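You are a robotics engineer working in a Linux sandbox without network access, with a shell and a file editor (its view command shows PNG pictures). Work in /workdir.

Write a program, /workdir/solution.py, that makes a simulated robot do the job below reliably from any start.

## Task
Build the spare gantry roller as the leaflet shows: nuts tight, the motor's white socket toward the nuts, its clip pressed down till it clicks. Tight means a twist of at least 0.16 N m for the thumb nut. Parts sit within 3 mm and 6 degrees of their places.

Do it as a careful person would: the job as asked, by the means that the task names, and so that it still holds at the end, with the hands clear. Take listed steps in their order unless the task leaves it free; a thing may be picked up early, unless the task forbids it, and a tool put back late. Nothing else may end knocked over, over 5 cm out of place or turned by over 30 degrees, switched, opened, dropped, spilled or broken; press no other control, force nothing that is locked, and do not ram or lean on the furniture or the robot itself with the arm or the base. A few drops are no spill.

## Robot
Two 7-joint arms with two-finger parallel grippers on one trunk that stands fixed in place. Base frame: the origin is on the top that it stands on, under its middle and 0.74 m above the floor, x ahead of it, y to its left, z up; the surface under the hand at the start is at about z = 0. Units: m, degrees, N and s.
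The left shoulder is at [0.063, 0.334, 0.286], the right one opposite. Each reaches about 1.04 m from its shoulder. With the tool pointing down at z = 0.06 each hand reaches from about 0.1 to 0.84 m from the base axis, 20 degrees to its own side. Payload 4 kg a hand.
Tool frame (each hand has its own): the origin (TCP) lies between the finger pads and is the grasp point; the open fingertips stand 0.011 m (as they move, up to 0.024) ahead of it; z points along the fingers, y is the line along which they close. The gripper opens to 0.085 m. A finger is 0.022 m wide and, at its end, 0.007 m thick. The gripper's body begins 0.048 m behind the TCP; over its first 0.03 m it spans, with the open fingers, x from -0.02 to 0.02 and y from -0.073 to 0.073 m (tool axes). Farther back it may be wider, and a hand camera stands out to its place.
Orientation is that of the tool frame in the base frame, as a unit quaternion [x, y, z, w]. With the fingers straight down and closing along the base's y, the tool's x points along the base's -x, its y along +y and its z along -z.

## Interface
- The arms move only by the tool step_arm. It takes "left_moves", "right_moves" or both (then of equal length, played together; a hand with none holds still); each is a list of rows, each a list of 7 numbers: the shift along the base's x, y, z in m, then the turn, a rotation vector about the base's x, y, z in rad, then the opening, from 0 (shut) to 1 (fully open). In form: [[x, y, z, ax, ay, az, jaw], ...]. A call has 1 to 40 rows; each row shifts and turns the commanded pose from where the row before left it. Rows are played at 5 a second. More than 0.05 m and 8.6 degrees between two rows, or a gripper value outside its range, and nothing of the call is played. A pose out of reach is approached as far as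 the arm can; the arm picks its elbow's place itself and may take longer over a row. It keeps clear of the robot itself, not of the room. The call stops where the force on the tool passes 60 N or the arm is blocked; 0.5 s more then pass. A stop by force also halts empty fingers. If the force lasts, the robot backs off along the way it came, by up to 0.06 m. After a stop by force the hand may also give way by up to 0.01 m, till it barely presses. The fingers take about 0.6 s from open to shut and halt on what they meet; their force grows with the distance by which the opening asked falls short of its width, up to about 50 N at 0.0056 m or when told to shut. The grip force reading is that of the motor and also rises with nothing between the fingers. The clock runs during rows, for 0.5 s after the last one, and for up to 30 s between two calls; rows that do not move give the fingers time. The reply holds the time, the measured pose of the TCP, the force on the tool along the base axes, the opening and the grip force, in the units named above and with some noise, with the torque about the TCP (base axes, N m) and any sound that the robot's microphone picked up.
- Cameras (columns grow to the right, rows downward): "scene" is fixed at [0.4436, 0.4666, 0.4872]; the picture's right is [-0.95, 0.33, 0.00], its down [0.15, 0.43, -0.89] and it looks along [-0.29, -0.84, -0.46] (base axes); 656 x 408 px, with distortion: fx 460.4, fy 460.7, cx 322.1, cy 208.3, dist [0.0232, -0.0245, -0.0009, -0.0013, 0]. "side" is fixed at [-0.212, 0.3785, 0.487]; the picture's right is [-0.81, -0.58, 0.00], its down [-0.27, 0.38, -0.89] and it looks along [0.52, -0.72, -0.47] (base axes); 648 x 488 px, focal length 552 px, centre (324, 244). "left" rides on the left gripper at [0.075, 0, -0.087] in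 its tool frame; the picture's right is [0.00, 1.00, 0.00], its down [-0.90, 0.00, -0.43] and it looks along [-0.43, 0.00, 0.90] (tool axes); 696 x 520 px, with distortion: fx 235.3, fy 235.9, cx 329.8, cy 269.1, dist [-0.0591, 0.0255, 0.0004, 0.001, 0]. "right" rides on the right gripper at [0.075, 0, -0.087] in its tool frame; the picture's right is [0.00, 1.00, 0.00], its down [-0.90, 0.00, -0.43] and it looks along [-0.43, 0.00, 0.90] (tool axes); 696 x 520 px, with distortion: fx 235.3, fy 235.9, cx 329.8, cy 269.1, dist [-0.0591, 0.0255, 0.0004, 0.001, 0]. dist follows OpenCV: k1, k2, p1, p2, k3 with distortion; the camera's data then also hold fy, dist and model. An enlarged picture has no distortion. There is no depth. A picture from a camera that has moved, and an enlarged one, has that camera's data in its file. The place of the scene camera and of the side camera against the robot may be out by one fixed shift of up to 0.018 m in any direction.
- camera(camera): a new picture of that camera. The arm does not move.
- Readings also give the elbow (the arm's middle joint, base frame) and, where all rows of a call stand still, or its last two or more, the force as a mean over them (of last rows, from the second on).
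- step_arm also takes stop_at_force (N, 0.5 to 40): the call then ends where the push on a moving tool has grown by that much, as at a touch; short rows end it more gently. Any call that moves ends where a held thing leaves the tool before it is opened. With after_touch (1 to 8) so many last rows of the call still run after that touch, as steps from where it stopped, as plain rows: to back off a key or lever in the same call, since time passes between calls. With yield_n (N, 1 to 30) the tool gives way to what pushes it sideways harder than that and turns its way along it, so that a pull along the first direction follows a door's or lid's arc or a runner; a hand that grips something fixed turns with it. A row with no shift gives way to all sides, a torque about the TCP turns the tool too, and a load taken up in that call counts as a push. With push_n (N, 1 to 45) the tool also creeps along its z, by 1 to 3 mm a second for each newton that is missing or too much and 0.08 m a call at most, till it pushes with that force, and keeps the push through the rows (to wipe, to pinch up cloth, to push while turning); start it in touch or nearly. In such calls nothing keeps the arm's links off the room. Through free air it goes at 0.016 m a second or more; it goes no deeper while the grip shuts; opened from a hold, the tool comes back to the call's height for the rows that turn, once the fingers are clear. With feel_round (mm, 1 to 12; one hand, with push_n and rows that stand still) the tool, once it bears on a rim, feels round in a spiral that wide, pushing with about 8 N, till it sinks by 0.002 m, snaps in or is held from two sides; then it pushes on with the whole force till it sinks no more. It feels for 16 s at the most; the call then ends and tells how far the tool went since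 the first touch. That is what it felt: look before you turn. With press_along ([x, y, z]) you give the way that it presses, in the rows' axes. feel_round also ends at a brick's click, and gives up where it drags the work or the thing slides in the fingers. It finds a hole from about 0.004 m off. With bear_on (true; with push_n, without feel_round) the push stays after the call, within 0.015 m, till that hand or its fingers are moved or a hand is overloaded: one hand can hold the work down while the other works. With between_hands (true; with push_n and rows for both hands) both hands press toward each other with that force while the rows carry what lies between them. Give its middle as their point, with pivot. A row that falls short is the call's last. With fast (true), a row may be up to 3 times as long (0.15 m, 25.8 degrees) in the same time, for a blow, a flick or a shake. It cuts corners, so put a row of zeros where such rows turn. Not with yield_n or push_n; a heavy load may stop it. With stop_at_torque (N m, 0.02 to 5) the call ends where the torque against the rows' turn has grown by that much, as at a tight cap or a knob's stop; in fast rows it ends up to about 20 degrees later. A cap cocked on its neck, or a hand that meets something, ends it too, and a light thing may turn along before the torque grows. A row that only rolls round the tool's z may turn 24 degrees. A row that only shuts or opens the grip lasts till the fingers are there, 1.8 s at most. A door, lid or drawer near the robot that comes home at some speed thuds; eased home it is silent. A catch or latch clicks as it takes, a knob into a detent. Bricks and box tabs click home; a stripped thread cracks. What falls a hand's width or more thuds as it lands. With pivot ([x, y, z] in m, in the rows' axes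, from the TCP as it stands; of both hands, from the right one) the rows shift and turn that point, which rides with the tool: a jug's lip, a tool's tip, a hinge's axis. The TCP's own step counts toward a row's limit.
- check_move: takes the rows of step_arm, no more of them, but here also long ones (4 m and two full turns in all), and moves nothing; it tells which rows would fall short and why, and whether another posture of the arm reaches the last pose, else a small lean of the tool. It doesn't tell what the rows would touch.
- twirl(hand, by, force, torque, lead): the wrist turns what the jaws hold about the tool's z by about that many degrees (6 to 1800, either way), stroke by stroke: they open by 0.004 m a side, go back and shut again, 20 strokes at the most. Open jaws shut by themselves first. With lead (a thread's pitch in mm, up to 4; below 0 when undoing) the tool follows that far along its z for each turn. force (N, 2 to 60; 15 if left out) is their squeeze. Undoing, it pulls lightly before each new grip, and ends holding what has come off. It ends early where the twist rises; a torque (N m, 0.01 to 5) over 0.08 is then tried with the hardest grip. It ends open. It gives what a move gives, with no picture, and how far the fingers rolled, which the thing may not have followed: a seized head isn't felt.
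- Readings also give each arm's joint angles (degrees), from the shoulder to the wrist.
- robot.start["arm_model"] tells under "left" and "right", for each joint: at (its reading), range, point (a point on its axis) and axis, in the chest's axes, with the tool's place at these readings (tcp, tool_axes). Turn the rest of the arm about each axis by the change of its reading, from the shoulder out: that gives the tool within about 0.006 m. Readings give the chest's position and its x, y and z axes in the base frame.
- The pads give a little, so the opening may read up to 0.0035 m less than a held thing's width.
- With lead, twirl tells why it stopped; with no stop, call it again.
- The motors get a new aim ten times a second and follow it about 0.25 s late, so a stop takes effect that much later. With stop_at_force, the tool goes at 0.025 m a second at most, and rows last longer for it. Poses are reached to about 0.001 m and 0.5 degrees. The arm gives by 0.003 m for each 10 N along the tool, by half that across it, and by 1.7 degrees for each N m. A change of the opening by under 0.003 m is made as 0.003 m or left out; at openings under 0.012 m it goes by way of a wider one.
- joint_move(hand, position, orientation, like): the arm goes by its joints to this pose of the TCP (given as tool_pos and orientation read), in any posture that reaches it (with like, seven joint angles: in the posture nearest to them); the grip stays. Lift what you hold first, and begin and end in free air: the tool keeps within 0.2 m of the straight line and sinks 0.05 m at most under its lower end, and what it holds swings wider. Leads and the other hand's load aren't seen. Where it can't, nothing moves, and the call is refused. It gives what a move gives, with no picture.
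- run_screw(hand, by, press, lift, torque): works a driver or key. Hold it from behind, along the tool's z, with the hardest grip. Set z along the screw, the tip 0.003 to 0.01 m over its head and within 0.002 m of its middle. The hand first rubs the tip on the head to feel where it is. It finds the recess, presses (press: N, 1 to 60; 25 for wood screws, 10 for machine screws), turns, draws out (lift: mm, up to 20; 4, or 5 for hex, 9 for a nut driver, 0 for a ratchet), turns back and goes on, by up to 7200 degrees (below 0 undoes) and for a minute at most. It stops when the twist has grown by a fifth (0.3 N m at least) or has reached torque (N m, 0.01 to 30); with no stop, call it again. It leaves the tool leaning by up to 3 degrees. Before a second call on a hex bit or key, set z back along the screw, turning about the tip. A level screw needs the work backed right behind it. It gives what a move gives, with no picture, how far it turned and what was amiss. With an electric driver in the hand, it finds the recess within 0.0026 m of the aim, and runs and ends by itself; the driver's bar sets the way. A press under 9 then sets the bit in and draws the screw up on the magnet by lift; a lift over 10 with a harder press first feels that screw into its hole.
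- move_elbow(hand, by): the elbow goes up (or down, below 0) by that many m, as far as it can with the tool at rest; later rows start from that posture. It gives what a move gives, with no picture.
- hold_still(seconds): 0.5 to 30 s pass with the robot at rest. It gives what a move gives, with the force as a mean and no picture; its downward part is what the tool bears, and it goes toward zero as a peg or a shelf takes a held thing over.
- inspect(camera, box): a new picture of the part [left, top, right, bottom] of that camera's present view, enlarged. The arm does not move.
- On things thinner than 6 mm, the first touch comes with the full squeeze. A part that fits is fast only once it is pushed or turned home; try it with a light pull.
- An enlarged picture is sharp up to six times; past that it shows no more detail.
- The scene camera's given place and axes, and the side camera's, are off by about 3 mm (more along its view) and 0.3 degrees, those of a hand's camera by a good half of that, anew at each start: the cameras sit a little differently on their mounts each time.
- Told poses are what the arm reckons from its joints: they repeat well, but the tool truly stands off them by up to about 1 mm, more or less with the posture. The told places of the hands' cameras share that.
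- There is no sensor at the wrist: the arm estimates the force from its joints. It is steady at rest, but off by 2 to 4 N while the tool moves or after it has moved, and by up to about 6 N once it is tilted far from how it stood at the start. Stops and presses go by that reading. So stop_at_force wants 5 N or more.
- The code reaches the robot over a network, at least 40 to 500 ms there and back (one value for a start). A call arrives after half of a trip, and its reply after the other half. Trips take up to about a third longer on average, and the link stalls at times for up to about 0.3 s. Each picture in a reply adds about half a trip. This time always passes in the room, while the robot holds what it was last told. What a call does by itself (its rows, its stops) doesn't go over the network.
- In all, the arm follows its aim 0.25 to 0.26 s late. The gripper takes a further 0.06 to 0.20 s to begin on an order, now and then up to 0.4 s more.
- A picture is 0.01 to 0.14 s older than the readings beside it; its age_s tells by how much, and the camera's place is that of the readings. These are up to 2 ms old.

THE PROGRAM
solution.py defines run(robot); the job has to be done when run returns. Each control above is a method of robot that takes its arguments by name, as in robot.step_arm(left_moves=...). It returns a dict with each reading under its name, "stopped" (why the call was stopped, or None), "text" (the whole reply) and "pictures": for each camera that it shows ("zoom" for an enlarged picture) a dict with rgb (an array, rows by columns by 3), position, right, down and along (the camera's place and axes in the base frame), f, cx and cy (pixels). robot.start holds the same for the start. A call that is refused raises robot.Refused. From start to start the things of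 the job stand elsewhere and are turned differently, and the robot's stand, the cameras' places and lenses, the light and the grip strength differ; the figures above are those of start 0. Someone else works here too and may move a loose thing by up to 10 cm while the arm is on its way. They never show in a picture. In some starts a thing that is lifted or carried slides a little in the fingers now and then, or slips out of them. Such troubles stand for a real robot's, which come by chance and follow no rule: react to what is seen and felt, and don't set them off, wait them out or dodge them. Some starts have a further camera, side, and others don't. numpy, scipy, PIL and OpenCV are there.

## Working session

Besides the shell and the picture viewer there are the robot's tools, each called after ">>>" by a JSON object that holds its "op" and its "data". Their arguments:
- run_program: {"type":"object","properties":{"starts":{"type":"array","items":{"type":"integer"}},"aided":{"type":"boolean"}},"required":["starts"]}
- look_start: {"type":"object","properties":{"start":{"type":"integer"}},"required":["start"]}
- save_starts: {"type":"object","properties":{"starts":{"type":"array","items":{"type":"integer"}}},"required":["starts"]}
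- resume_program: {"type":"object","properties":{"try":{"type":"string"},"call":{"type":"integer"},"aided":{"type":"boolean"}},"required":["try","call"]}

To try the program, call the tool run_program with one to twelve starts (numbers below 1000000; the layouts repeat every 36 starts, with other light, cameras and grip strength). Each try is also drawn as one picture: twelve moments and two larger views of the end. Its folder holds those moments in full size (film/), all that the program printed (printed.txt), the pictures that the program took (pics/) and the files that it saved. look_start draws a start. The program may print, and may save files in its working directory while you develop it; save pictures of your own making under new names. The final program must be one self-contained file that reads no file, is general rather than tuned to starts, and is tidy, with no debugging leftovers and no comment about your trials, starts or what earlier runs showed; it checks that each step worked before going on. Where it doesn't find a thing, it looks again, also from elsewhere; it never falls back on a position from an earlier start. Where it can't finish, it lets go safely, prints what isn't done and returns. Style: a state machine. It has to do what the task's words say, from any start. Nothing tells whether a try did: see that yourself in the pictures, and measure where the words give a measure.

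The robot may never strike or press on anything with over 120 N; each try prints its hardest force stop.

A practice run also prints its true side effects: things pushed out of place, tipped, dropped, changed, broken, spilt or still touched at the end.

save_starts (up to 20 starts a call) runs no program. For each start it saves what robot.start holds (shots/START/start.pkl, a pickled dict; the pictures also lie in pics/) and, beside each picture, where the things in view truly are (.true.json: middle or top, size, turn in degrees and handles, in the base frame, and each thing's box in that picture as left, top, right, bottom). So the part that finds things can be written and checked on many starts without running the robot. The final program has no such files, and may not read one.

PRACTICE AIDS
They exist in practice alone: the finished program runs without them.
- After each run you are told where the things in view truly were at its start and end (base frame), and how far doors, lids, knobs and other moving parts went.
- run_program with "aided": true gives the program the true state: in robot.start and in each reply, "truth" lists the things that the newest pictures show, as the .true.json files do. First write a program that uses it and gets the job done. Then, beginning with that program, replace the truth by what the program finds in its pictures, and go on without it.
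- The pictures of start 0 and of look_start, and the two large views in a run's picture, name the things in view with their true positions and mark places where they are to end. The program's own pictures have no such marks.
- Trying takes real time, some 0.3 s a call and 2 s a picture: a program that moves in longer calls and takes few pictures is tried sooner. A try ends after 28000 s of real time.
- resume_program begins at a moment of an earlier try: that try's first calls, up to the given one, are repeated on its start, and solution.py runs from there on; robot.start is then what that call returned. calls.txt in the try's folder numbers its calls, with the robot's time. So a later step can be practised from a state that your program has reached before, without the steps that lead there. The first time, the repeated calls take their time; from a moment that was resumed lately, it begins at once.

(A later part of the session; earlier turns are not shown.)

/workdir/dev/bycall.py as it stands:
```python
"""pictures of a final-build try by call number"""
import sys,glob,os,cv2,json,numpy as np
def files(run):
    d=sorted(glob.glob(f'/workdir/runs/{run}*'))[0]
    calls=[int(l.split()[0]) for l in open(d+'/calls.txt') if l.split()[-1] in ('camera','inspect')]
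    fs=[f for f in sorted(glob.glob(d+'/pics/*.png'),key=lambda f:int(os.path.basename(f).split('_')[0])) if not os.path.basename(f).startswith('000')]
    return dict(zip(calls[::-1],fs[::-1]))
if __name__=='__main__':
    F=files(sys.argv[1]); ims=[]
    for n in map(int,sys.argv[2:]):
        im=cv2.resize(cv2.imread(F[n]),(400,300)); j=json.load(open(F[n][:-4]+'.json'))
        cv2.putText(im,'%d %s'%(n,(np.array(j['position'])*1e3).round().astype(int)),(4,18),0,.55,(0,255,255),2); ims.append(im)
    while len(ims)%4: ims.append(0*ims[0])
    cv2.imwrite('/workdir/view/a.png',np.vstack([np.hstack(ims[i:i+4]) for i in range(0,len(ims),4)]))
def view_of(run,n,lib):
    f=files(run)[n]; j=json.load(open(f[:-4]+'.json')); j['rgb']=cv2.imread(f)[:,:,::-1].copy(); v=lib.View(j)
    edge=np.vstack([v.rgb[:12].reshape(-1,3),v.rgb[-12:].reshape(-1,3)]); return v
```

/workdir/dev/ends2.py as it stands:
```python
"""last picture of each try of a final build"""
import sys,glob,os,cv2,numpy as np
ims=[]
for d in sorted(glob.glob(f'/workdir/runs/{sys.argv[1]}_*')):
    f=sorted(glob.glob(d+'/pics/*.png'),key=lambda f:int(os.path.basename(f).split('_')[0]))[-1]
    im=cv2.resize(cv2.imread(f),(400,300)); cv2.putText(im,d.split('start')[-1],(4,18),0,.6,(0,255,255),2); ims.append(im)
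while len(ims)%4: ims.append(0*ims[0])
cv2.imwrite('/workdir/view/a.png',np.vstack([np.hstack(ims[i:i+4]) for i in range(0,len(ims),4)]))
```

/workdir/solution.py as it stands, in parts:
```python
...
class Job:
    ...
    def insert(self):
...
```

View /workdir/view/a.png

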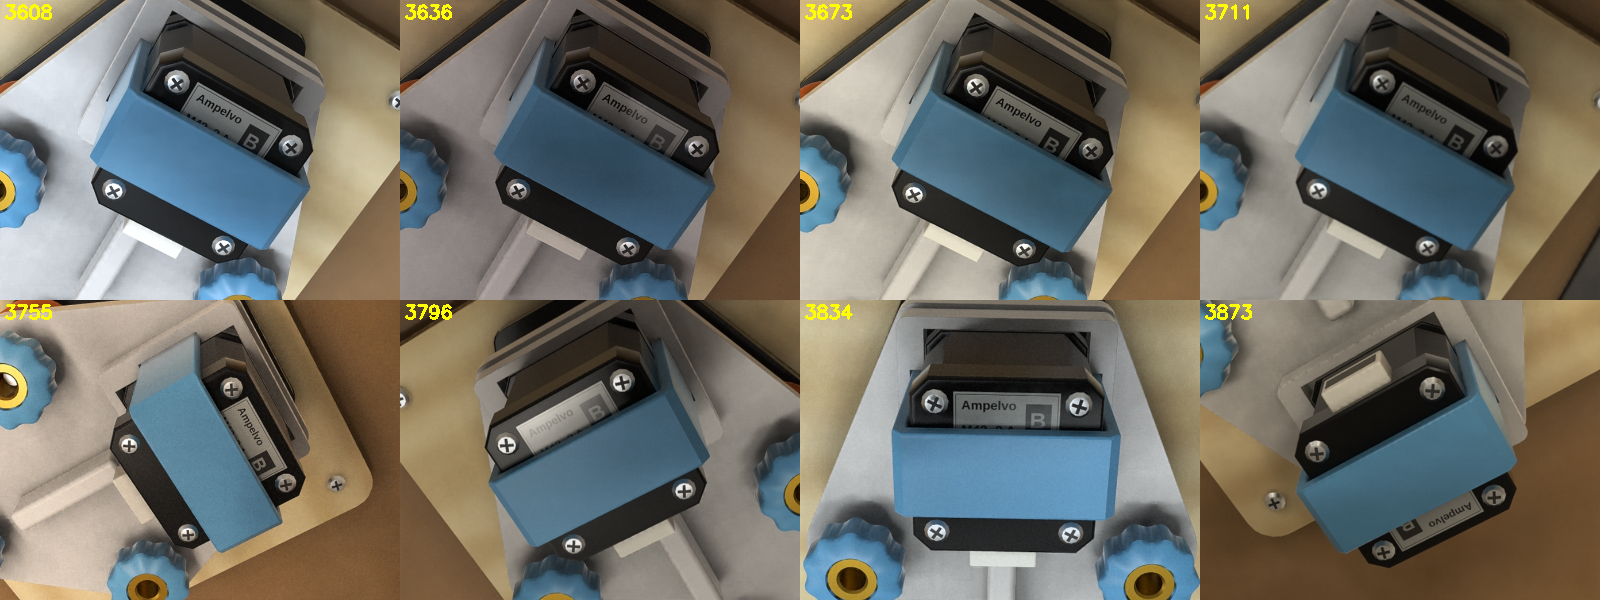

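>>> {"op": "run_program", "data": {"starts": [3908,3946,3983,4020,4057,4095,4132,4169,4206,4243,4260,4319]}}

```text
start 3908: the program ran to its end; ended at 1179 s after 446 calls; force stops 0; side effects: none; picture: runs/053_start3908/film.png
truly, at the start (base frame, m): spacer middle [0.167, 0.154, 0.005], turned 31.0 degrees; spacer middle [0.1, 0.065, 0.005], turned -108.0 degrees; grooved wheel middle [0.212, 0.208, 0.007], turned 123.0 degrees; spacer middle [0.386, 0.285, 0.005], turned 20.0 degrees; spacer middle [0.261, 0.114, 0.005], turned -178.0 degrees; grooved wheel middle [0.112, 0.244, 0.007], turned 175.0 degrees; spacer middle [0.098, -0.093, 0.005], turned -22.0 degrees; spacer middle [0.345, 0.023, 0.005], turned -40.0 degrees; grooved wheel middle [0.213, 0.091, 0.007], turned -151.0 degrees; belt idler middle [0.288, 0.294, 0.006], turned -121.0 degrees; belt idler middle [0.182, 0.268, 0.006], turned 137.0 degrees; motor plate middle [0.28, -0.204, 0.023], turned -147.0 degrees; stepper motor middle [0.357, -0.347, 0.038], turned 112.0 degrees; thumb nut middle [0.037, -0.412, 0.009], turned 107.0 degrees; thumb nut middle [0.141, -0.236, 0.009], turned 43.0 degrees; thumb nut middle [0.518, -0.378, 0.009], turned -70.0 degrees
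truly, at the end (base frame, m): spacer middle [0.231, 0.012, 0.045], turned 17.0 degrees; spacer middle [0.18, -0.029, 0.021], turned -128.0 degrees; grooved wheel middle [0.231, -0.071, 0.033], turned 90.0 degrees; spacer middle [0.231, -0.071, 0.045], turned 17.0 degrees; spacer middle [0.231, -0.071, 0.021], turned 180.0 degrees; grooved wheel middle [0.18, -0.029, 0.033], turned -169.0 degrees; spacer middle [0.18, -0.029, 0.045], turned -39.0 degrees; spacer middle [0.231, 0.013, 0.021], turned -41.0 degrees; grooved wheel middle [0.232, 0.013, 0.033], turned -135.0 degrees; belt idler middle [0.257, -0.044, 0.037], turned -124.0 degrees; belt idler middle [0.258, -0.016, 0.037], turned 147.0 degrees; motor plate middle [0.234, -0.029, 0.061], turned -90.0 degrees; stepper motor middle [0.276, -0.029, 0.067], turned -90.0 degrees; thumb nut middle [0.18, -0.029, 0.067], turned -17.0 degrees; thumb nut middle [0.231, -0.072, 0.067], turned -23.0 degrees; thumb nut middle [0.232, 0.012, 0.067], turned -18.0 degrees
A nut stands fast at a twist of 0.56 N m.
A nut stands fast at a twist of 0.63 N m.
A nut stands fast at a twist of 0.69 N m.
The clip has clicked; the gantry roller is built.

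start 3946: the program ran to its end; ended at 982 s after 447 calls; force stops 0; side effects: none; picture: runs/053_start3946/film.png
truly, at the start (base frame, m): spacer middle [0.411, -0.054, 0.005], turned -2.0 degrees; spacer middle [0.18, 0.314, 0.005], turned 89.0 degrees; grooved wheel middle [0.334, 0.263, 0.007], turned -91.0 degrees; spacer middle [0.278, 0.214, 0.005], turned 92.0 degrees; spacer middle [0.397, 0.117, 0.005], turned 32.0 degrees; grooved wheel middle [0.464, 0.308, 0.007], turned 2.0 degrees; spacer middle [0.39, 0.004, 0.005], turned 133.0 degrees; spacer middle [0.304, 0.133, 0.005], turned 21.0 degrees; grooved wheel middle [0.425, 0.191, 0.007], turned 140.0 degrees; belt idler middle [0.151, -0.072, 0.006], turned -135.0 degrees; belt idler middle [0.178, 0.195, 0.006], turned 56.0 degrees; motor plate middle [0.294, -0.201, 0.025], turned -85.0 degrees; stepper motor middle [0.152, -0.311, 0.038], turned 61.0 degrees; thumb nut middle [0.352, -0.352, 0.009], turned -167.0 degrees; thumb nut middle [0.107, -0.008, 0.009], turned -43.0 degrees; thumb nut middle [0.463, -0.31, 0.009], turned -90.0 degrees
truly, at the end (base frame, m): spacer middle [0.23, -0.029, 0.021], turned 14.0 degrees; spacer middle [0.23, -0.029, 0.045], turned 104.0 degrees; grooved wheel middle [0.281, -0.072, 0.033], turned -104.0 degrees; spacer middle [0.281, -0.071, 0.045], turned 51.0 degrees; spacer middle [0.282, 0.013, 0.045], turned 30.0 degrees; grooved wheel middle [0.23, -0.029, 0.033], turned -31.0 degrees; spacer middle [0.282, 0.012, 0.021], turned 130.0 degrees; spacer middle [0.281, -0.071, 0.021], turned 10.0 degrees; grooved wheel middle [0.282, 0.012, 0.033], turned 169.0 degrees; belt idler middle [0.307, -0.044, 0.037], turned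 31.0 degrees; belt idler middle [0.308, -0.016, 0.037], turned 13.0 degrees; motor plate middle [0.284, -0.029, 0.061], turned -91.0 degrees; stepper motor middle [0.326, -0.029, 0.067], turned -90.0 degrees; thumb nut middle [0.282, 0.012, 0.067], turned -150.0 degrees; thumb nut middle [0.23, -0.029, 0.067], turned 61.0 degrees; thumb nut middle [0.281, -0.072, 0.067], turned -116.0 degrees
bring: the right arm was stopped: stopped (right hand): the held thing left the tool; the commanded pose is now the measured one
A nut stands fast at a twist of 0.62 N m.
A nut stands fast at a twist of 0.59 N m.
A nut stands fast at a twist of 0.58 N m.
pick: the right arm was stopped: stopped in row 7 (right hand): the held thing left the tool; the commanded pose is now the measured one
The clip has clicked; the gantry roller is built.

start 3983: the program ran to its end; ended at 1414 s after 687 calls; force stops 0; side effects: none; picture: runs/053_start3983/film.png
truly, at the start (base frame, m): spacer middle [0.184, -0.086, 0.005], turned -65.0 degrees; spacer middle [0.306, 0.238, 0.005], turned -92.0 degrees; grooved wheel middle [0.203, 0.194, 0.007], turned 109.0 degrees; spacer middle [0.221, 0.073, 0.005], turned 51.0 degrees; spacer middle [0.14, -0.12, 0.005], turned 127.0 degrees; grooved wheel middle [0.083, 0.119, 0.007], turned -44.0 degrees; spacer middle [0.397, 0.193, 0.005], turned -144.0 degrees; spacer middle [0.486, 0.251, 0.005], turned -154.0 degrees; grooved wheel middle [0.276, 0.097, 0.007], turned -150.0 degrees; belt idler middle [0.401, 0.126, 0.006], turned -14.0 degrees; belt idler middle [0.247, 0.256, 0.006], turned -50.0 degrees; motor plate middle [0.33, -0.229, 0.025], turned -105.0 degrees; stepper motor middle [0.556, -0.335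, 0.038], turned 170.0 degrees; thumb nut middle [0.512, -0.276, 0.009], turned 86.0 degrees; thumb nut middle [0.401, -0.349, 0.009], turned 161.0 degrees; thumb nut middle [0.044, -0.164, 0.009], turned -40.0 degrees
truly, at the end (base frame, m): spacer middle [0.281, 0.012, 0.021], turned -85.0 degrees; spacer middle [0.28, -0.072, 0.045], turned -120.0 degrees; grooved wheel middle [0.28, -0.072, 0.033], turned 58.0 degrees; spacer middle [0.28, -0.072, 0.021], turned 33.0 degrees; spacer middle [0.229, -0.03, 0.021], turned 127.0 degrees; grooved wheel middle [0.229, -0.03, 0.033], turned -73.0 degrees; spacer middle [0.281, 0.012, 0.045], turned -151.0 degrees; spacer middle [0.229, -0.03, 0.045], turned -155.0 degrees; grooved wheel middle [0.281, 0.012, 0.033], turned -145.0 degrees; belt idler middle [0.307, -0.045, 0.037], turned -55.0 degrees; belt idler middle [0.307, -0.017, 0.037], turned -113.0 degrees; motor plate middle [0.283, -0.031, 0.061], turned -91.0 degrees; stepper motor middle [0.325, -0.032, 0.067], turned -91.0 degrees; thumb nut middle [0.281, 0.012, 0.067], turned 58.0 degrees; thumb nut middle [0.28, -0.072, 0.067], turned 166.0 degrees; thumb nut middle [0.229, -0.03, 0.067], turned -121.0 degrees
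A nut stands fast at a twist of 0.43 N m.
A nut stands fast at a twist of 0.35 N m.
A nut stands fast at a twist of 0.47 N m.
bring: the right arm was stopped: stopped (right hand): the held thing left the tool; the commanded pose is now the measured one
choose: no way to take the clip
choose: no way to take the clip
choose: no way to take the clip
seek: no clip is to be seen
seek: no clip is to be seen
approach: the clip is not where it was
choose: no way to take the clip
seek: no clip is to be seen
seek: no clip is to be seen
approach: the clip is not where it was
seek: no clip is to be seen
Not done: clip

start 4020: the program ran to its end; ended at 997 s after 464 calls; force stops 0; side effects: none; picture: runs/053_start4020/film.png
truly, at the start (base frame, m): spacer middle [0.363, -0.007, 0.005], turned 109.0 degrees; spacer middle [0.175, 0.364, 0.005], turned -126.0 degrees; grooved wheel middle [0.029, 0.097, 0.007], turned 0.0 degrees; spacer middle [0.21, 0.439, 0.005], turned 47.0 degrees; spacer middle [0.169, 0.308, 0.005], turned -25.0 degrees; grooved wheel middle [0.351, 0.297, 0.007], turned -95.0 degrees; spacer middle [0.208, 0.237, 0.005], turned 172.0 degrees; spacer middle [0.28, 0.318, 0.005], turned 76.0 degrees; grooved wheel middle [0.337, 0.449, 0.007], turned 31.0 degrees; belt idler middle [0.367, 0.148, 0.006], turned 49.0 degrees; belt idler middle [0.044, 0.183, 0.006], turned 75.0 degrees; motor plate middle [0.247, -0.065, 0.023], turned -75.0 degrees; stepper motor middle [0.029, -0.094, 0.038], turned 1.0 degrees; thumb nut middle [0.12, 0.017, 0.009], turned -16.0 degrees; thumb nut middle [0.117, -0.163, 0.009], turned 102.0 degrees; thumb nut middle [0.468, -0.222, 0.009], turned -155.0 degrees
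truly, at the end (base frame, m): spacer middle [0.18, 0.121, 0.021], turned 138.0 degrees; spacer middle [0.23, 0.078, 0.045], turned -97.0 degrees; grooved wheel middle [0.231, 0.162, 0.033], turned -58.0 degrees; spacer middle [0.179, 0.121, 0.045], turned 20.0 degrees; spacer middle [0.23, 0.078, 0.021], turned 2.0 degrees; grooved wheel middle [0.231, 0.078, 0.033], turned -82.0 degrees; spacer middle [0.231, 0.162, 0.021], turned 167.0 degrees; spacer middle [0.231, 0.162, 0.045], turned 76.0 degrees; grooved wheel middle [0.18, 0.121, 0.033], turned 75.0 degrees; belt idler middle [0.257, 0.134, 0.037], turned 51.0 degrees; motor plate middle [0.234, 0.12, 0.061], turned -91.0 degrees; stepper motor middle [0.276, 0.119, 0.067], turned -91.0 degrees; thumb nut middle [0.18, 0.121, 0.067], turned -160.0 degrees; thumb nut middle [0.231, 0.078, 0.067], turned -12.0 degrees; thumb nut middle [0.232, 0.162, 0.067], turned 150.0 degrees; motor clip middle [0.279, 0.119, 0.083], turned -91.0 degrees
pick: the right arm was stopped: stopped in row 8 (right hand): the held thing left the tool; the commanded pose is now the measured one
bring: the right arm was stopped: stopped (right hand): the held thing left the tool; the commanded pose is now the measured one
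A nut stands fast at a twist of 0.26 N m.
A nut stands fast at a twist of 0.33 N m.
A nut stands fast at a twist of 0.36 N m.
The clip has clicked; the gantry roller is built.

start 4057: the program ran to its end; ended at 1032 s after 471 calls; force stops 0; side effects: none; picture: runs/053_start4057/film.png
truly, at the start (base frame, m): spacer middle [0.426, -0.261, 0.005], turned 143.0 degrees; spacer middle [0.396, -0.162, 0.005], turned -74.0 degrees; grooved wheel middle [0.163, -0.156, 0.007], turned 164.0 degrees; spacer middle [0.336, -0.13, 0.005], turned 164.0 degrees; spacer middle [0.504, 0.017, 0.005], turned 140.0 degrees; grooved wheel middle [0.261, -0.008, 0.007], turned 147.0 degrees; spacer middle [0.343, 0.148, 0.005], turned -46.0 degrees; spacer middle [0.428, -0.111, 0.005], turned 118.0 degrees; grooved wheel middle [0.167, -0.008, 0.007], turned 171.0 degrees; belt idler middle [0.205, 0.104, 0.006], turned 32.0 degrees; belt idler middle [0.189, -0.096, 0.006], turned 55.0 degrees; motor plate middle [0.239, -0.415, 0.022], turned 45.0 degrees; stepper motor middle [0.394, -0.687, 0.038], turned 17.0 degrees; thumb nut middle [0.212, -0.67, 0.009], turned -41.0 degrees; thumb nut middle [0.359, -0.565, 0.009], turned 64.0 degrees; thumb nut middle [0.145, -0.59, 0.009], turned 166.0 degrees
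truly, at the end (base frame, m): spacer middle [0.28, -0.272, 0.021], turned -160.0 degrees; spacer middle [0.281, -0.188, 0.021], turned -59.0 degrees; grooved wheel middle [0.282, -0.188, 0.033], turned 112.0 degrees; spacer middle [0.282, -0.188, 0.045], turned 172.0 degrees; spacer middle [0.28, -0.272, 0.045], turned 48.0 degrees; grooved wheel middle [0.28, -0.272, 0.033], turned 158.0 degrees; spacer middle [0.23, -0.229, 0.045], turned -147.0 degrees; spacer middle [0.23, -0.229, 0.021], turned 126.0 degrees; grooved wheel middle [0.23, -0.229, 0.033], turned 178.0 degrees; belt idler middle [0.308, -0.216, 0.037], turned 19.0 degrees; belt idler middle [0.307, -0.244, 0.037], turned 111.0 degrees; motor plate middle [0.284, -0.23, 0.061], turned -91.0 degrees; stepper motor middle [0.326, -0.23, 0.067], turned -91.0 degrees; thumb nut middle [0.23, -0.229, 0.067], turned 0.0 degrees; thumb nut middle [0.282, -0.188, 0.067], turned 153.0 degrees; thumb nut middle [0.28, -0.272, 0.067], turned -135.0 degrees
pick: the right arm was stopped: stopped in row 8 (right hand): the held thing left the tool; the commanded pose is now the measured one
pick: the fingers did not get the idler
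pick: the right arm was stopped: stopped in row 8 (right hand): the held thing left the tool; the commanded pose is now the measured one
A nut stands fast at a twist of 0.42 N m.
A nut stands fast at a twist of 0.50 N m.
A nut stands fast at a twist of 0.37 N m.
The clip has clicked; the gantry roller is built.

start 4095: the program ran to its end; ended at 932 s after 433 calls; force stops 0; side effects: none; picture: runs/053_start4095/film.png
truly, at the start (base frame, m): spacer middle [0.27, 0.028, 0.005], turned 167.0 degrees; spacer middle [0.111, 0.081, 0.005], turned -168.0 degrees; grooved wheel middle [0.203, 0.293, 0.007], turned 153.0 degrees; spacer middle [0.222, 0.031, 0.005], turned -15.0 degrees; spacer middle [0.439, 0.253, 0.005], turned 106.0 degrees; grooved wheel middle [0.387, 0.175, 0.007], turned -166.0 degrees; spacer middle [0.314, 0.016, 0.005], turned -168.0 degrees; spacer middle [0.15, -0.022, 0.005], turned -179.0 degrees; grooved wheel middle [0.409, 0.062, 0.007], turned 9.0 degrees; belt idler middle [0.183, 0.041, 0.006], turned -119.0 degrees; belt idler middle [0.309, 0.065, 0.006], turned -46.0 degrees; motor plate middle [0.421, -0.396, 0.011], turned -135.0 degrees; stepper motor middle [0.226, -0.361, 0.038], turned -36.0 degrees; thumb nut middle [0.363, -0.524, 0.009], turned 20.0 degrees; thumb nut middle [0.134, -0.16, 0.009], turned -162.0 degrees; thumb nut middle [0.364, -0.187, 0.009], turned -33.0 degrees
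truly, at the end (base frame, m): spacer middle [0.281, -0.122, 0.021], turned 140.0 degrees; spacer middle [0.281, -0.122, 0.045], turned 149.0 degrees; grooved wheel middle [0.23, -0.079, 0.033], turned 121.0 degrees; spacer middle [0.23, -0.079, 0.021], turned -23.0 degrees; spacer middle [0.23, -0.079, 0.045], turned 109.0 degrees; grooved wheel middle [0.281, -0.122, 0.033], turned 179.0 degrees; spacer middle [0.282, -0.038, 0.021], turned -136.0 degrees; spacer middle [0.281, -0.038, 0.045], turned 165.0 degrees; grooved wheel middle [0.282, -0.038, 0.033], turned 23.0 degrees; belt idler middle [0.307, -0.094, 0.037], turned -170.0 degrees; belt idler middle [0.308, -0.066, 0.037], turned -64.0 degrees; motor plate middle [0.284, -0.08, 0.061], turned -91.0 degrees; stepper motor middle [0.326, -0.081, 0.067], turned -91.0 degrees; thumb nut middle [0.28, -0.122, 0.067], turned 66.0 degrees; thumb nut middle [0.229, -0.079, 0.067], turned 76.0 degrees; thumb nut middle [0.282, -0.038, 0.067], turned -66.0 degrees
pick: the fingers did not get the spacer
A nut stands fast at a twist of 0.40 N m.
A nut stands fast at a twist of 0.37 N m.
A nut stands fast at a twist of 0.31 N m.
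The clip has clicked; the gantry roller is built.

start 4132: the program ran to its end; ended at 964 s after 443 calls; force stops 0; side effects: none; picture: runs/053_start4132/film.png
truly, at the start (base frame, m): spacer middle [0.151, -0.273, 0.005], turned 39.0 degrees; spacer middle [0.1, -0.05, 0.005], turned -14.0 degrees; grooved wheel middle [0.424, -0.236, 0.007], turned -141.0 degrees; spacer middle [0.268, 0.134, 0.005], turned 61.0 degrees; spacer middle [0.342, 0.066, 0.005], turned 12.0 degrees; grooved wheel middle [0.356, -0.035, 0.007], turned 8.0 degrees; spacer middle [0.174, -0.205, 0.005], turned -80.0 degrees; spacer middle [0.339, -0.086, 0.005], turned -122.0 degrees; grooved wheel middle [0.421, -0.038, 0.007], turned 152.0 degrees; belt idler middle [0.203, -0.09, 0.006], turned -118.0 degrees; belt idler middle [0.165, 0.143, 0.006], turned -49.0 degrees; motor plate middle [0.225, -0.418, 0.022], turned -180.0 degrees; stepper motor middle [0.147, -0.606, 0.038], turned -114.0 degrees; thumb nut middle [0.468, -0.531, 0.009], turned 59.0 degrees; thumb nut middle [0.198, -0.537, 0.009], turned -179.0 degrees; thumb nut middle [0.215, -0.67, 0.009], turned 130.0 degrees
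truly, at the end (base frame, m): spacer middle [0.281, -0.272, 0.045], turned 38.0 degrees; spacer middle [0.281, -0.188, 0.045], turned 0.0 degrees; grooved wheel middle [0.282, -0.188, 0.033], turned -54.0 degrees; spacer middle [0.229, -0.229, 0.021], turned 91.0 degrees; spacer middle [0.28, -0.272, 0.021], turned 38.0 degrees; grooved wheel middle [0.281, -0.272, 0.033], turned -25.0 degrees; spacer middle [0.23, -0.23, 0.045], turned -79.0 degrees; spacer middle [0.281, -0.188, 0.021], turned -139.0 degrees; grooved wheel middle [0.23, -0.229, 0.033], turned 91.0 degrees; belt idler middle [0.308, -0.216, 0.037], turned -158.0 degrees; belt idler middle [0.307, -0.244, 0.037], turned -145.0 degrees; motor plate middle [0.284, -0.23, 0.061], turned -91.0 degrees; stepper motor middle [0.326, -0.23, 0.067], turned -91.0 degrees; thumb nut middle [0.282, -0.188, 0.067], turned 97.0 degrees; thumb nut middle [0.23, -0.229, 0.067], turned -28.0 degrees; thumb nut middle [0.281, -0.272, 0.067], turned 160.0 degrees
bring: the right arm was stopped: stopped (right hand): the held thing left the tool; the commanded pose is now the measured one
A nut stands fast at a twist of 0.53 N m.
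A nut stands fast at a twist of 0.53 N m.
A nut stands fast at a twist of 0.59 N m.
The clip has clicked; the gantry roller is built.

start 4169: the program ran to its end; ended at 1237 s after 525 calls; force stops 0; side effects: none; picture: runs/053_start4169/film.png
truly, at the start (base frame, m): spacer middle [0.093, -0.014, 0.005], turned -107.0 degrees; spacer middle [0.392, 0.1, 0.005], turned -134.0 degrees; grooved wheel middle [0.442, 0.268, 0.007], turned 106.0 degrees; spacer middle [0.434, 0.043, 0.005], turned 148.0 degrees; spacer middle [0.388, -0.067, 0.005], turned 146.0 degrees; grooved wheel middle [0.289, 0.192, 0.007], turned -68.0 degrees; spacer middle [0.174, 0.147, 0.005], turned -90.0 degrees; spacer middle [0.241, 0.115, 0.005], turned -124.0 degrees; grooved wheel middle [0.152, -0.019, 0.007], turned 97.0 degrees; belt idler middle [0.231, 0.163, 0.006], turned 111.0 degrees; belt idler middle [0.071, 0.108, 0.006], turned -142.0 degrees; motor plate middle [0.327, -0.26, 0.021], turned -102.0 degrees; stepper motor middle [0.388, -0.394, 0.038], turned -104.0 degrees; thumb nut middle [0.19, -0.136, 0.009], turned -78.0 degrees; thumb nut middle [0.08, -0.243, 0.009], turned -62.0 degrees; thumb nut middle [0.177, -0.333, 0.009], turned 104.0 degrees
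truly, at the end (base frame, m): spacer middle [0.23, -0.029, 0.045], turned -109.0 degrees; spacer middle [0.281, -0.071, 0.045], turned -136.0 degrees; grooved wheel middle [0.23, -0.029, 0.033], turned 103.0 degrees; spacer middle [0.23, -0.029, 0.021], turned 163.0 degrees; spacer middle [0.282, 0.012, 0.021], turned 55.0 degrees; grooved wheel middle [0.281, -0.071, 0.033], turned -56.0 degrees; spacer middle [0.282, 0.013, 0.045], turned -97.0 degrees; spacer middle [0.281, -0.072, 0.021], turned -141.0 degrees; grooved wheel middle [0.282, 0.012, 0.033], turned 60.0 degrees; belt idler middle [0.308, -0.016, 0.037], turned 96.0 degrees; belt idler middle [0.307, -0.044, 0.037], turned -162.0 degrees; motor plate middle [0.284, -0.029, 0.061], turned -91.0 degrees; stepper motor middle [0.326, -0.03, 0.067], turned -90.0 degrees; thumb nut middle [0.282, 0.012, 0.067], turned -117.0 degrees; thumb nut middle [0.23, -0.029, 0.067], turned 130.0 degrees; thumb nut middle [0.281, -0.072, 0.067], turned 33.0 degrees
pick: the right arm was stopped: stopped in row 8 (right hand): the held thing left the tool; the commanded pose is now the measured one
A nut stands fast at a twist of 0.30 N m.
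A nut stands fast at a twist of 0.41 N m.
bring: the left arm was stopped: stopped (left hand): the held thing left the tool; the commanded pose is now the measured one
pick: the fingers did not get the nut
A nut stands fast at a twist of 0.26 N m.
bring: the right arm was stopped: stopped (right hand): the held thing left the tool; the commanded pose is now the measured one
The clip has clicked; the gantry roller is built.

start 4206: the program ran to its end; ended at 919 s after 401 calls; force stops 0; side effects: none; picture: runs/053_start4206/film.png
truly, at the start (base frame, m): spacer middle [0.183, 0.306, 0.005], turned 170.0 degrees; spacer middle [0.17, 0.48, 0.005], turned 14.0 degrees; grooved wheel middle [0.282, 0.276, 0.007], turned -106.0 degrees; spacer middle [0.404, 0.182, 0.005], turned 89.0 degrees; spacer middle [0.384, 0.292, 0.005], turned 173.0 degrees; grooved wheel middle [0.293, 0.043, 0.007], turned 71.0 degrees; spacer middle [0.143, 0.168, 0.005], turned -107.0 degrees; spacer middle [0.258, 0.327, 0.005], turned -89.0 degrees; grooved wheel middle [0.287, 0.473, 0.007], turned 153.0 degrees; belt idler middle [0.135, 0.214, 0.006], turned 88.0 degrees; belt idler middle [0.198, 0.346, 0.006], turned 165.0 degrees; motor plate middle [0.287, -0.082, 0.022], turned 82.0 degrees; stepper motor middle [0.344, -0.233, 0.038], turned 19.0 degrees; thumb nut middle [0.372, 0.039, 0.009], turned -117.0 degrees; thumb nut middle [0.13, -0.029, 0.009], turned 49.0 degrees; thumb nut middle [0.391, 0.102, 0.009], turned -25.0 degrees
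truly, at the end (base frame, m): spacer middle [0.281, 0.212, 0.045], turned 164.0 degrees; spacer middle [0.23, 0.171, 0.045], turned 40.0 degrees; grooved wheel middle [0.282, 0.212, 0.033], turned -92.0 degrees; spacer middle [0.282, 0.212, 0.021], turned 103.0 degrees; spacer middle [0.281, 0.128, 0.045], turned 163.0 degrees; grooved wheel middle [0.281, 0.128, 0.033], turned 59.0 degrees; spacer middle [0.23, 0.171, 0.021], turned -122.0 degrees; spacer middle [0.281, 0.128, 0.021], turned -92.0 degrees; grooved wheel middle [0.23, 0.171, 0.033], turned 180.0 degrees; belt idler middle [0.308, 0.184, 0.037], turned 63.0 degrees; belt idler middle [0.308, 0.156, 0.037], turned 127.0 degrees; motor plate middle [0.284, 0.171, 0.061], turned -90.0 degrees; stepper motor middle [0.327, 0.171, 0.067], turned -90.0 degrees; thumb nut middle [0.281, 0.128, 0.067], turned -78.0 degrees; thumb nut middle [0.23, 0.171, 0.067], turned -104.0 degrees; thumb nut middle [0.282, 0.212, 0.067], turned -110.0 degrees
A nut stands fast at a twist of 0.55 N m.
A nut stands fast at a twist of 0.59 N m.
A nut stands fast at a twist of 0.45 N m.
The clip has clicked; the gantry roller is built.

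start 4243: the program ran to its end; ended at 1086 s after 439 calls; force stops 0; side effects: none; picture: runs/053_start4243/film.png
truly, at the start (base frame, m): spacer middle [0.091, -0.043, 0.005], turned -28.0 degrees; spacer middle [0.222, 0.085, 0.005], turned -10.0 degrees; grooved wheel middle [0.377, -0.027, 0.007], turned 90.0 degrees; spacer middle [0.245, -0.082, 0.005], turned -43.0 degrees; spacer middle [0.367, -0.222, 0.005], turned 111.0 degrees; grooved wheel middle [0.395, -0.169, 0.007], turned 153.0 degrees; spacer middle [0.481, -0.081, 0.005], turned -142.0 degrees; spacer middle [0.291, -0.091, 0.005], turned 142.0 degrees; grooved wheel middle [0.188, -0.034, 0.007], turned 60.0 degrees; belt idler middle [0.283, -0.153, 0.006], turned 18.0 degrees; belt idler middle [0.231, -0.216, 0.006], turned -26.0 degrees; motor plate middle [0.219, -0.555, 0.025], turned 139.0 degrees; stepper motor middle [0.247, -0.788, 0.038], turned 62.0 degrees; thumb nut middle [0.346, -0.641, 0.009], turned -90.0 degrees; thumb nut middle [0.399, -0.387, 0.009], turned -71.0 degrees; thumb nut middle [0.061, -0.587, 0.009], turned -117.0 degrees
truly, at the end (base frame, m): spacer middle [0.229, -0.329, 0.045], turned 2.0 degrees; spacer middle [0.28, -0.372, 0.045], turned -11.0 degrees; grooved wheel middle [0.229, -0.329, 0.033], turned 89.0 degrees; spacer middle [0.229, -0.329, 0.021], turned -16.0 degrees; spacer middle [0.281, -0.288, 0.021], turned 33.0 degrees; grooved wheel middle [0.281, -0.288, 0.033], turned 93.0 degrees; spacer middle [0.281, -0.288, 0.045], turned 158.0 degrees; spacer middle [0.28, -0.372, 0.021], turned 139.0 degrees; grooved wheel middle [0.28, -0.372, 0.033], turned 60.0 degrees; belt idler middle [0.307,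 -0.316, 0.037], turned -25.0 degrees; belt idler middle [0.307, -0.344, 0.037], turned -39.0 degrees; motor plate middle [0.283, -0.33, 0.061], turned -91.0 degrees; stepper motor middle [0.325, -0.331, 0.067], turned -91.0 degrees; thumb nut middle [0.28, -0.372, 0.067], turned -41.0 degrees; thumb nut middle [0.281, -0.288, 0.067], turned -152.0 degrees; thumb nut middle [0.229, -0.329, 0.067], turned 15.0 degrees
A nut stands fast at a twist of 0.54 N m.
A nut stands fast at a twist of 0.41 N m.
A nut stands fast at a twist of 0.38 N m.
The clip has clicked; the gantry roller is built.

start 4260: the program ran to its end; ended at 1006 s after 466 calls; force stops 0; side effects: none; picture: runs/053_start4260/film.png
truly, at the start (base frame, m): spacer middle [0.432, 0.035, 0.005], turned 149.0 degrees; spacer middle [0.094, -0.114, 0.005], turned 104.0 degrees; grooved wheel middle [0.278, 0.156, 0.007], turned 31.0 degrees; spacer middle [0.081, -0.077, 0.005], turned -129.0 degrees; spacer middle [0.382, 0.129, 0.005], turned 171.0 degrees; grooved wheel middle [0.334, 0.091, 0.007], turned -5.0 degrees; spacer middle [0.134, 0.297, 0.005], turned -158.0 degrees; spacer middle [0.268, 0.267, 0.005], turned -24.0 degrees; grooved wheel middle [0.073, 0.211, 0.007], turned 62.0 degrees; belt idler middle [0.22, 0.186, 0.006], turned -1.0 degrees; belt idler middle [0.29, 0.212, 0.006], turned 33.0 degrees; motor plate middle [0.318, -0.199, 0.024], turned -125.0 degrees; stepper motor middle [0.403, -0.274, 0.024], turned -3.0 degrees; thumb nut middle [0.044, -0.233, 0.009], turned 58.0 degrees; thumb nut middle [0.186, -0.286, 0.009], turned -101.0 degrees; thumb nut middle [0.419, -0.156, 0.009], turned -98.0 degrees
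truly, at the end (base frame, m): spacer middle [0.281, -0.072, 0.021], turned 119.0 degrees; spacer middle [0.282, 0.013, 0.045], turned 42.0 degrees; grooved wheel middle [0.281, -0.072, 0.033], turned 2.0 degrees; spacer middle [0.281, -0.072, 0.045], turned -145.0 degrees; spacer middle [0.282, 0.012, 0.021], turned 171.0 degrees; grooved wheel middle [0.282, 0.012, 0.033], turned -7.0 degrees; spacer middle [0.23, -0.029, 0.045], turned -146.0 degrees; spacer middle [0.23, -0.029, 0.021], turned -39.0 degrees; grooved wheel middle [0.23, -0.029, 0.033], turned 51.0 degrees; belt idler middle [0.307, -0.016, 0.037], turned -38.0 degrees; belt idler middle [0.307, -0.044, 0.037], turned -12.0 degrees; motor plate middle [0.284, -0.03, 0.061], turned -91.0 degrees; stepper motor middle [0.326, -0.03, 0.067], turned -91.0 degrees; thumb nut middle [0.23, -0.029, 0.067], turned 72.0 degrees; thumb nut middle [0.28, -0.072, 0.067], turned -78.0 degrees; thumb nut middle [0.282, 0.012, 0.067], turned -167.0 degrees
pick: the fingers did not get the spacer
A nut stands fast at a twist of 0.65 N m.
A nut stands fast at a twist of 0.30 N m.
A nut stands fast at a twist of 0.35 N m.
The clip has clicked; the gantry roller is built.

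start 4319: the program ran to its end; ended at 1104 s after 449 calls; force stops 0; side effects: none; picture: runs/053_start4319/film.png
truly, at the start (base frame, m): spacer middle [0.308, -0.238, 0.005], turned 124.0 degrees; spacer middle [0.173, -0.163, 0.005], turned -146.0 degrees; grooved wheel middle [0.363, -0.053, 0.007], turned 136.0 degrees; spacer middle [0.295, -0.103, 0.005], turned -53.0 degrees; spacer middle [0.159, -0.052, 0.005], turned 10.0 degrees; grooved wheel middle [0.395, -0.241, 0.007], turned -65.0 degrees; spacer middle [0.237, -0.157, 0.005], turned -127.0 degrees; spacer middle [0.205, -0.094, 0.005], turned -127.0 degrees; grooved wheel middle [0.169, -0.23, 0.007], turned -26.0 degrees; belt idler middle [0.037, -0.17, 0.006], turned 136.0 degrees; belt idler middle [0.072, -0.071, 0.006], turned -34.0 degrees; motor plate middle [0.146, -0.488, 0.02], turned 63.0 degrees; stepper motor middle [0.439, -0.585, 0.038], turned -71.0 degrees; thumb nut middle [0.286, -0.616, 0.009], turned 2.0 degrees; thumb nut middle [0.361, -0.431, 0.009], turned -39.0 degrees; thumb nut middle [0.146, -0.583, 0.009], turned 120.0 degrees
truly, at the end (base frame, m): spacer middle [0.23, -0.329, 0.045], turned 108.0 degrees; spacer middle [0.28, -0.372, 0.021], turned 167.0 degrees; grooved wheel middle [0.28, -0.372, 0.033], turned 149.0 degrees; spacer middle [0.229, -0.329, 0.021], turned -41.0 degrees; spacer middle [0.28, -0.372, 0.045], turned -8.0 degrees; grooved wheel middle [0.281, -0.288, 0.033], turned -82.0 degrees; spacer middle [0.281, -0.288, 0.021], turned 173.0 degrees; spacer middle [0.281, -0.288, 0.045], turned -128.0 degrees; grooved wheel middle [0.229, -0.329, 0.033], turned -10.0 degrees; belt idler middle [0.307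, -0.316, 0.037], turned 159.0 degrees; belt idler middle [0.307, -0.344, 0.037], turned 42.0 degrees; motor plate middle [0.283, -0.33, 0.061], turned -91.0 degrees; stepper motor middle [0.325, -0.331, 0.067], turned -91.0 degrees; thumb nut middle [0.28, -0.372, 0.067], turned 114.0 degrees; thumb nut middle [0.281, -0.288, 0.067], turned -80.0 degrees; thumb nut middle [0.229, -0.329, 0.067], turned 123.0 degrees
A nut stands fast at a twist of 0.41 N m.
A nut stands fast at a twist of 0.41 N m.
A nut stands fast at a twist of 0.44 N m.
The clip has clicked; the gantry roller is built.
```

```bash
cd /workdir; cmp solution.py final_052.py && echo same
python dev/ends2.py 053; cp view/a.png view/ends053.png; python - <<'X'
import sys,json; sys.path.insert(0,'dev'); import bycall, numpy as np
F=bycall.files('053_start3983')
print([k for k in sorted(F) if 400<k<520])
X
sed -n 425,470p runs/053_start3983/calls.txt | paste -sd'|'
```

```text
same
[406, 412, 420, 421, 423, 424, 425, 427, 428, 430, 431, 433, 434, 435, 437, 438, 439, 441, 442, 444, 445, 446, 448, 449, 450, 452, 453, 454, 456, 457, 458, 460, 461, 462, 463, 465, 466, 467, 468, 470, 471, 473, 474, 475, 477, 478, 479, 480, 482, 483, 484, 486, 487, 488, 489, 490, 492, 493, 494, 495, 496, 498, 499, 500, 501, 503, 504, 506, 507, 508, 509, 511, 512, 513, 514, 516, 517, 518, 519]
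425 910.0 s inspect|426 915.6 s joint_move|427 915.7 s camera|428 915.9 s inspect|429 921.5 s joint_move|430 921.6 s camera|431 921.8 s inspect|432 926.6 s joint_move|433 926.8 s camera|434 927.0 s inspect|435 929.9 s inspect|436 934.4 s joint_move|437 934.5 s camera|438 934.8 s inspect|439 937.0 s inspect|440 943.6 s joint_move|441 943.7 s camera|442 943.9 s inspect|443 948.9 s joint_move|444 949.0 s camera|445 949.2 s inspect|446 952.6 s inspect|447 957.0 s joint_move|448 957.1 s camera|449 957.4 s inspect|450 960.8 s inspect|451 966.2 s joint_move|452 966.4 s camera|453 966.6 s inspect|454 971.1 s inspect|455 976.6 s joint_move|456 976.7 s camera|457 976.9 s inspect|458 978.6 s inspect|459 986.4 s joint_move|460 986.6 s camera|461 986.8 s inspect|462 988.5 s inspect|463 990.1 s inspect|464 997.5 s joint_move|465 997.6 s camera|466 997.8 s inspect|467 998.9 s inspect|468 999.8 s inspect|469 1004.3 s joint_move|470 1004.6 s camera
```

View /workdir/view/ends053.png

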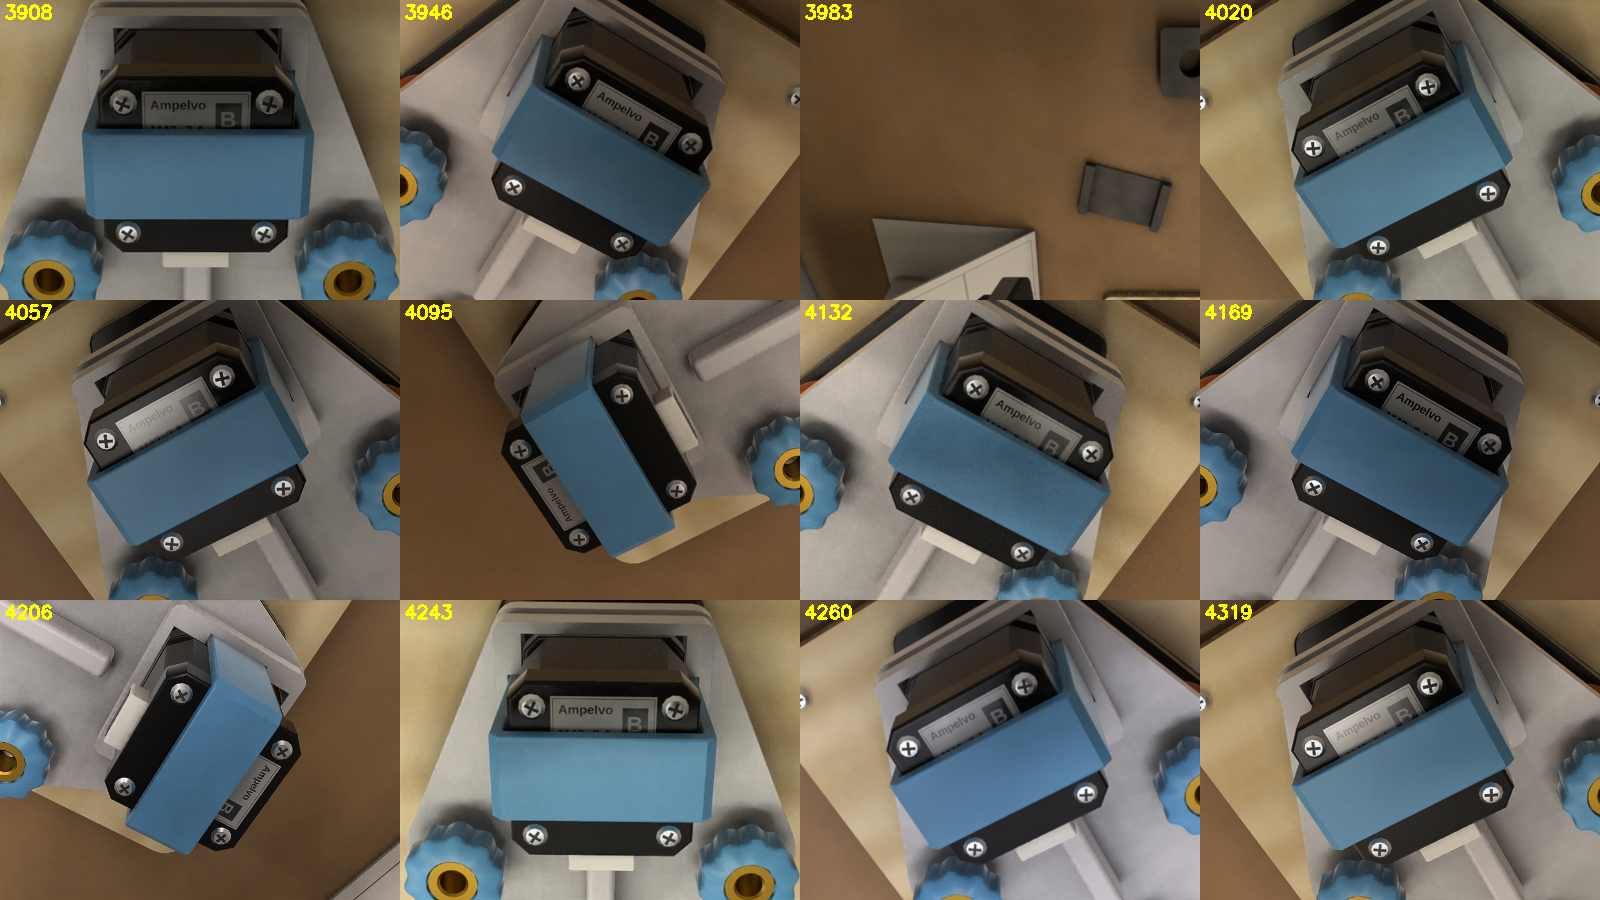

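```bash
cd /workdir && python dev/bycall.py 053_start3983 406 412 420 421 423 424 427 428 430 431 433 434 && cat runs/052_*/printed.txt runs/053_*/printed.txt | sed 's/stopped in row [0-9]*/stopped/; s/twist of .*/twist/; s/left arm/right arm/; s/left hand/right hand/' | cut -c1-95 | sort | uniq -c | sort -rn; grep -h "twist of" runs/052_*/printed.txt runs/053_*/printed.txt | awk '{print $9}' | sort -n | sed -n '1p;$p'; for d in runs/052_* runs/053_*; do cmp -s $d/solution.py solution.py || echo differs $d; done
```

```text
     60 A nut stands fast at a twist
     19 The clip has clicked; the gantry roller is built.
      9 bring: the right arm was stopped: stopped (right hand): the held thing left the tool; the comma
      5 seek: no clip is to be seen
      5 pick: the right arm was stopped: stopped (right hand): the held thing left the tool; the comman
      4 pick: the fingers did not get the spacer
      4 choose: no way to take the clip
      2 approach: the clip is not where it was
      1 run_down: no room to turn the nut
      1 pick: the fingers did not get the nut
      1 pick: the fingers did not get the idler
      1 approach: the plate is not where it was
      1 Not done: clip
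0.26
0.76
```

View /workdir/view/a.png

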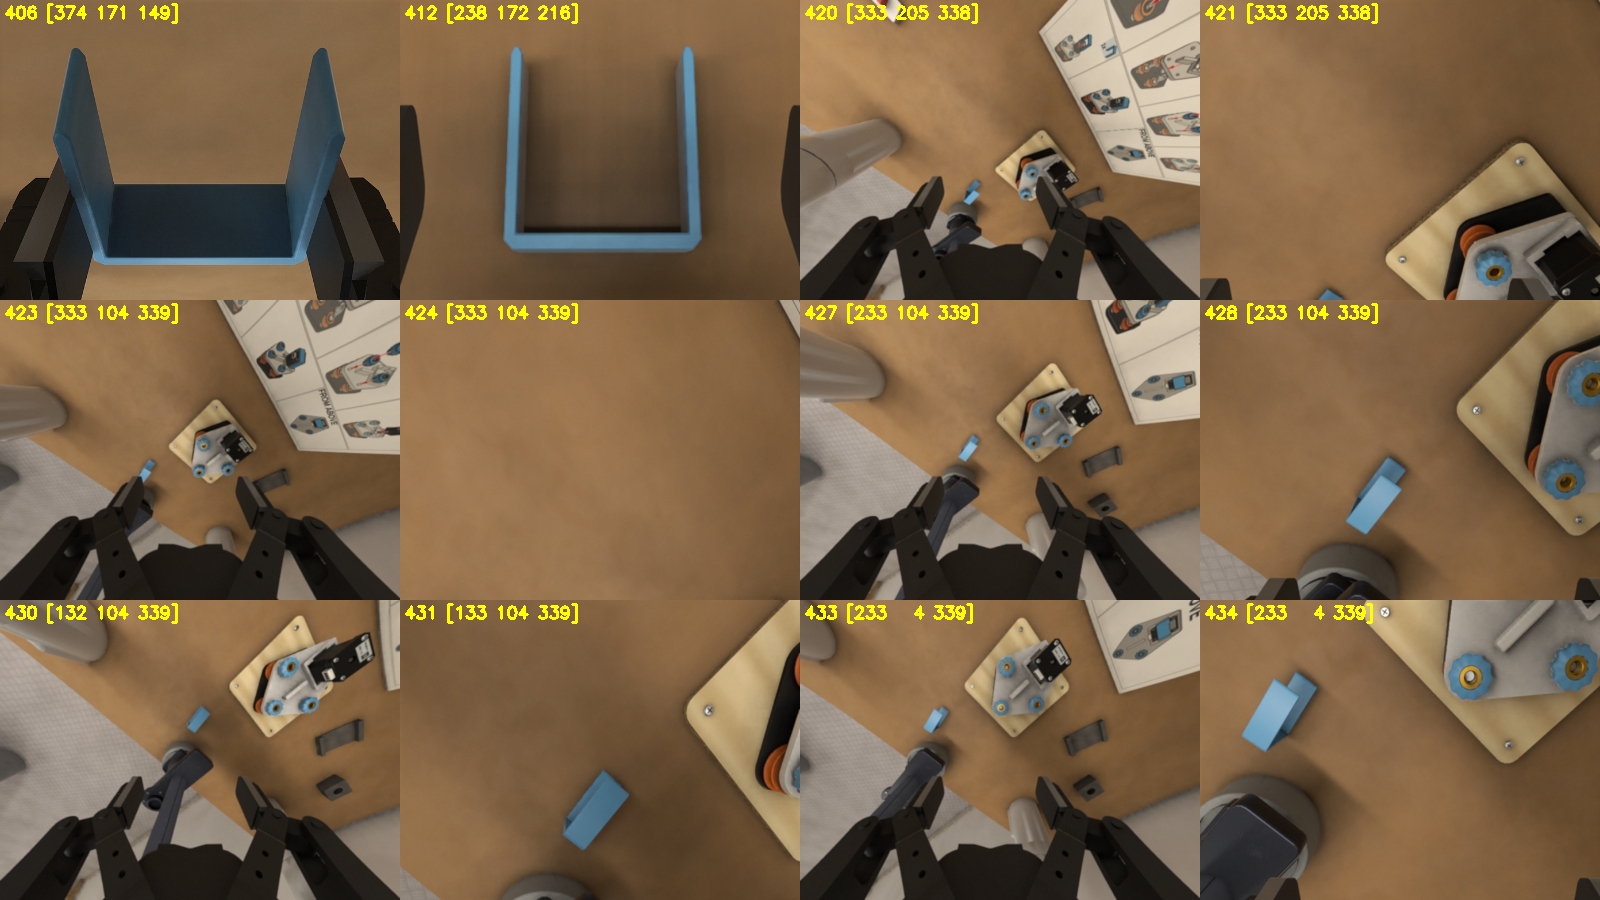

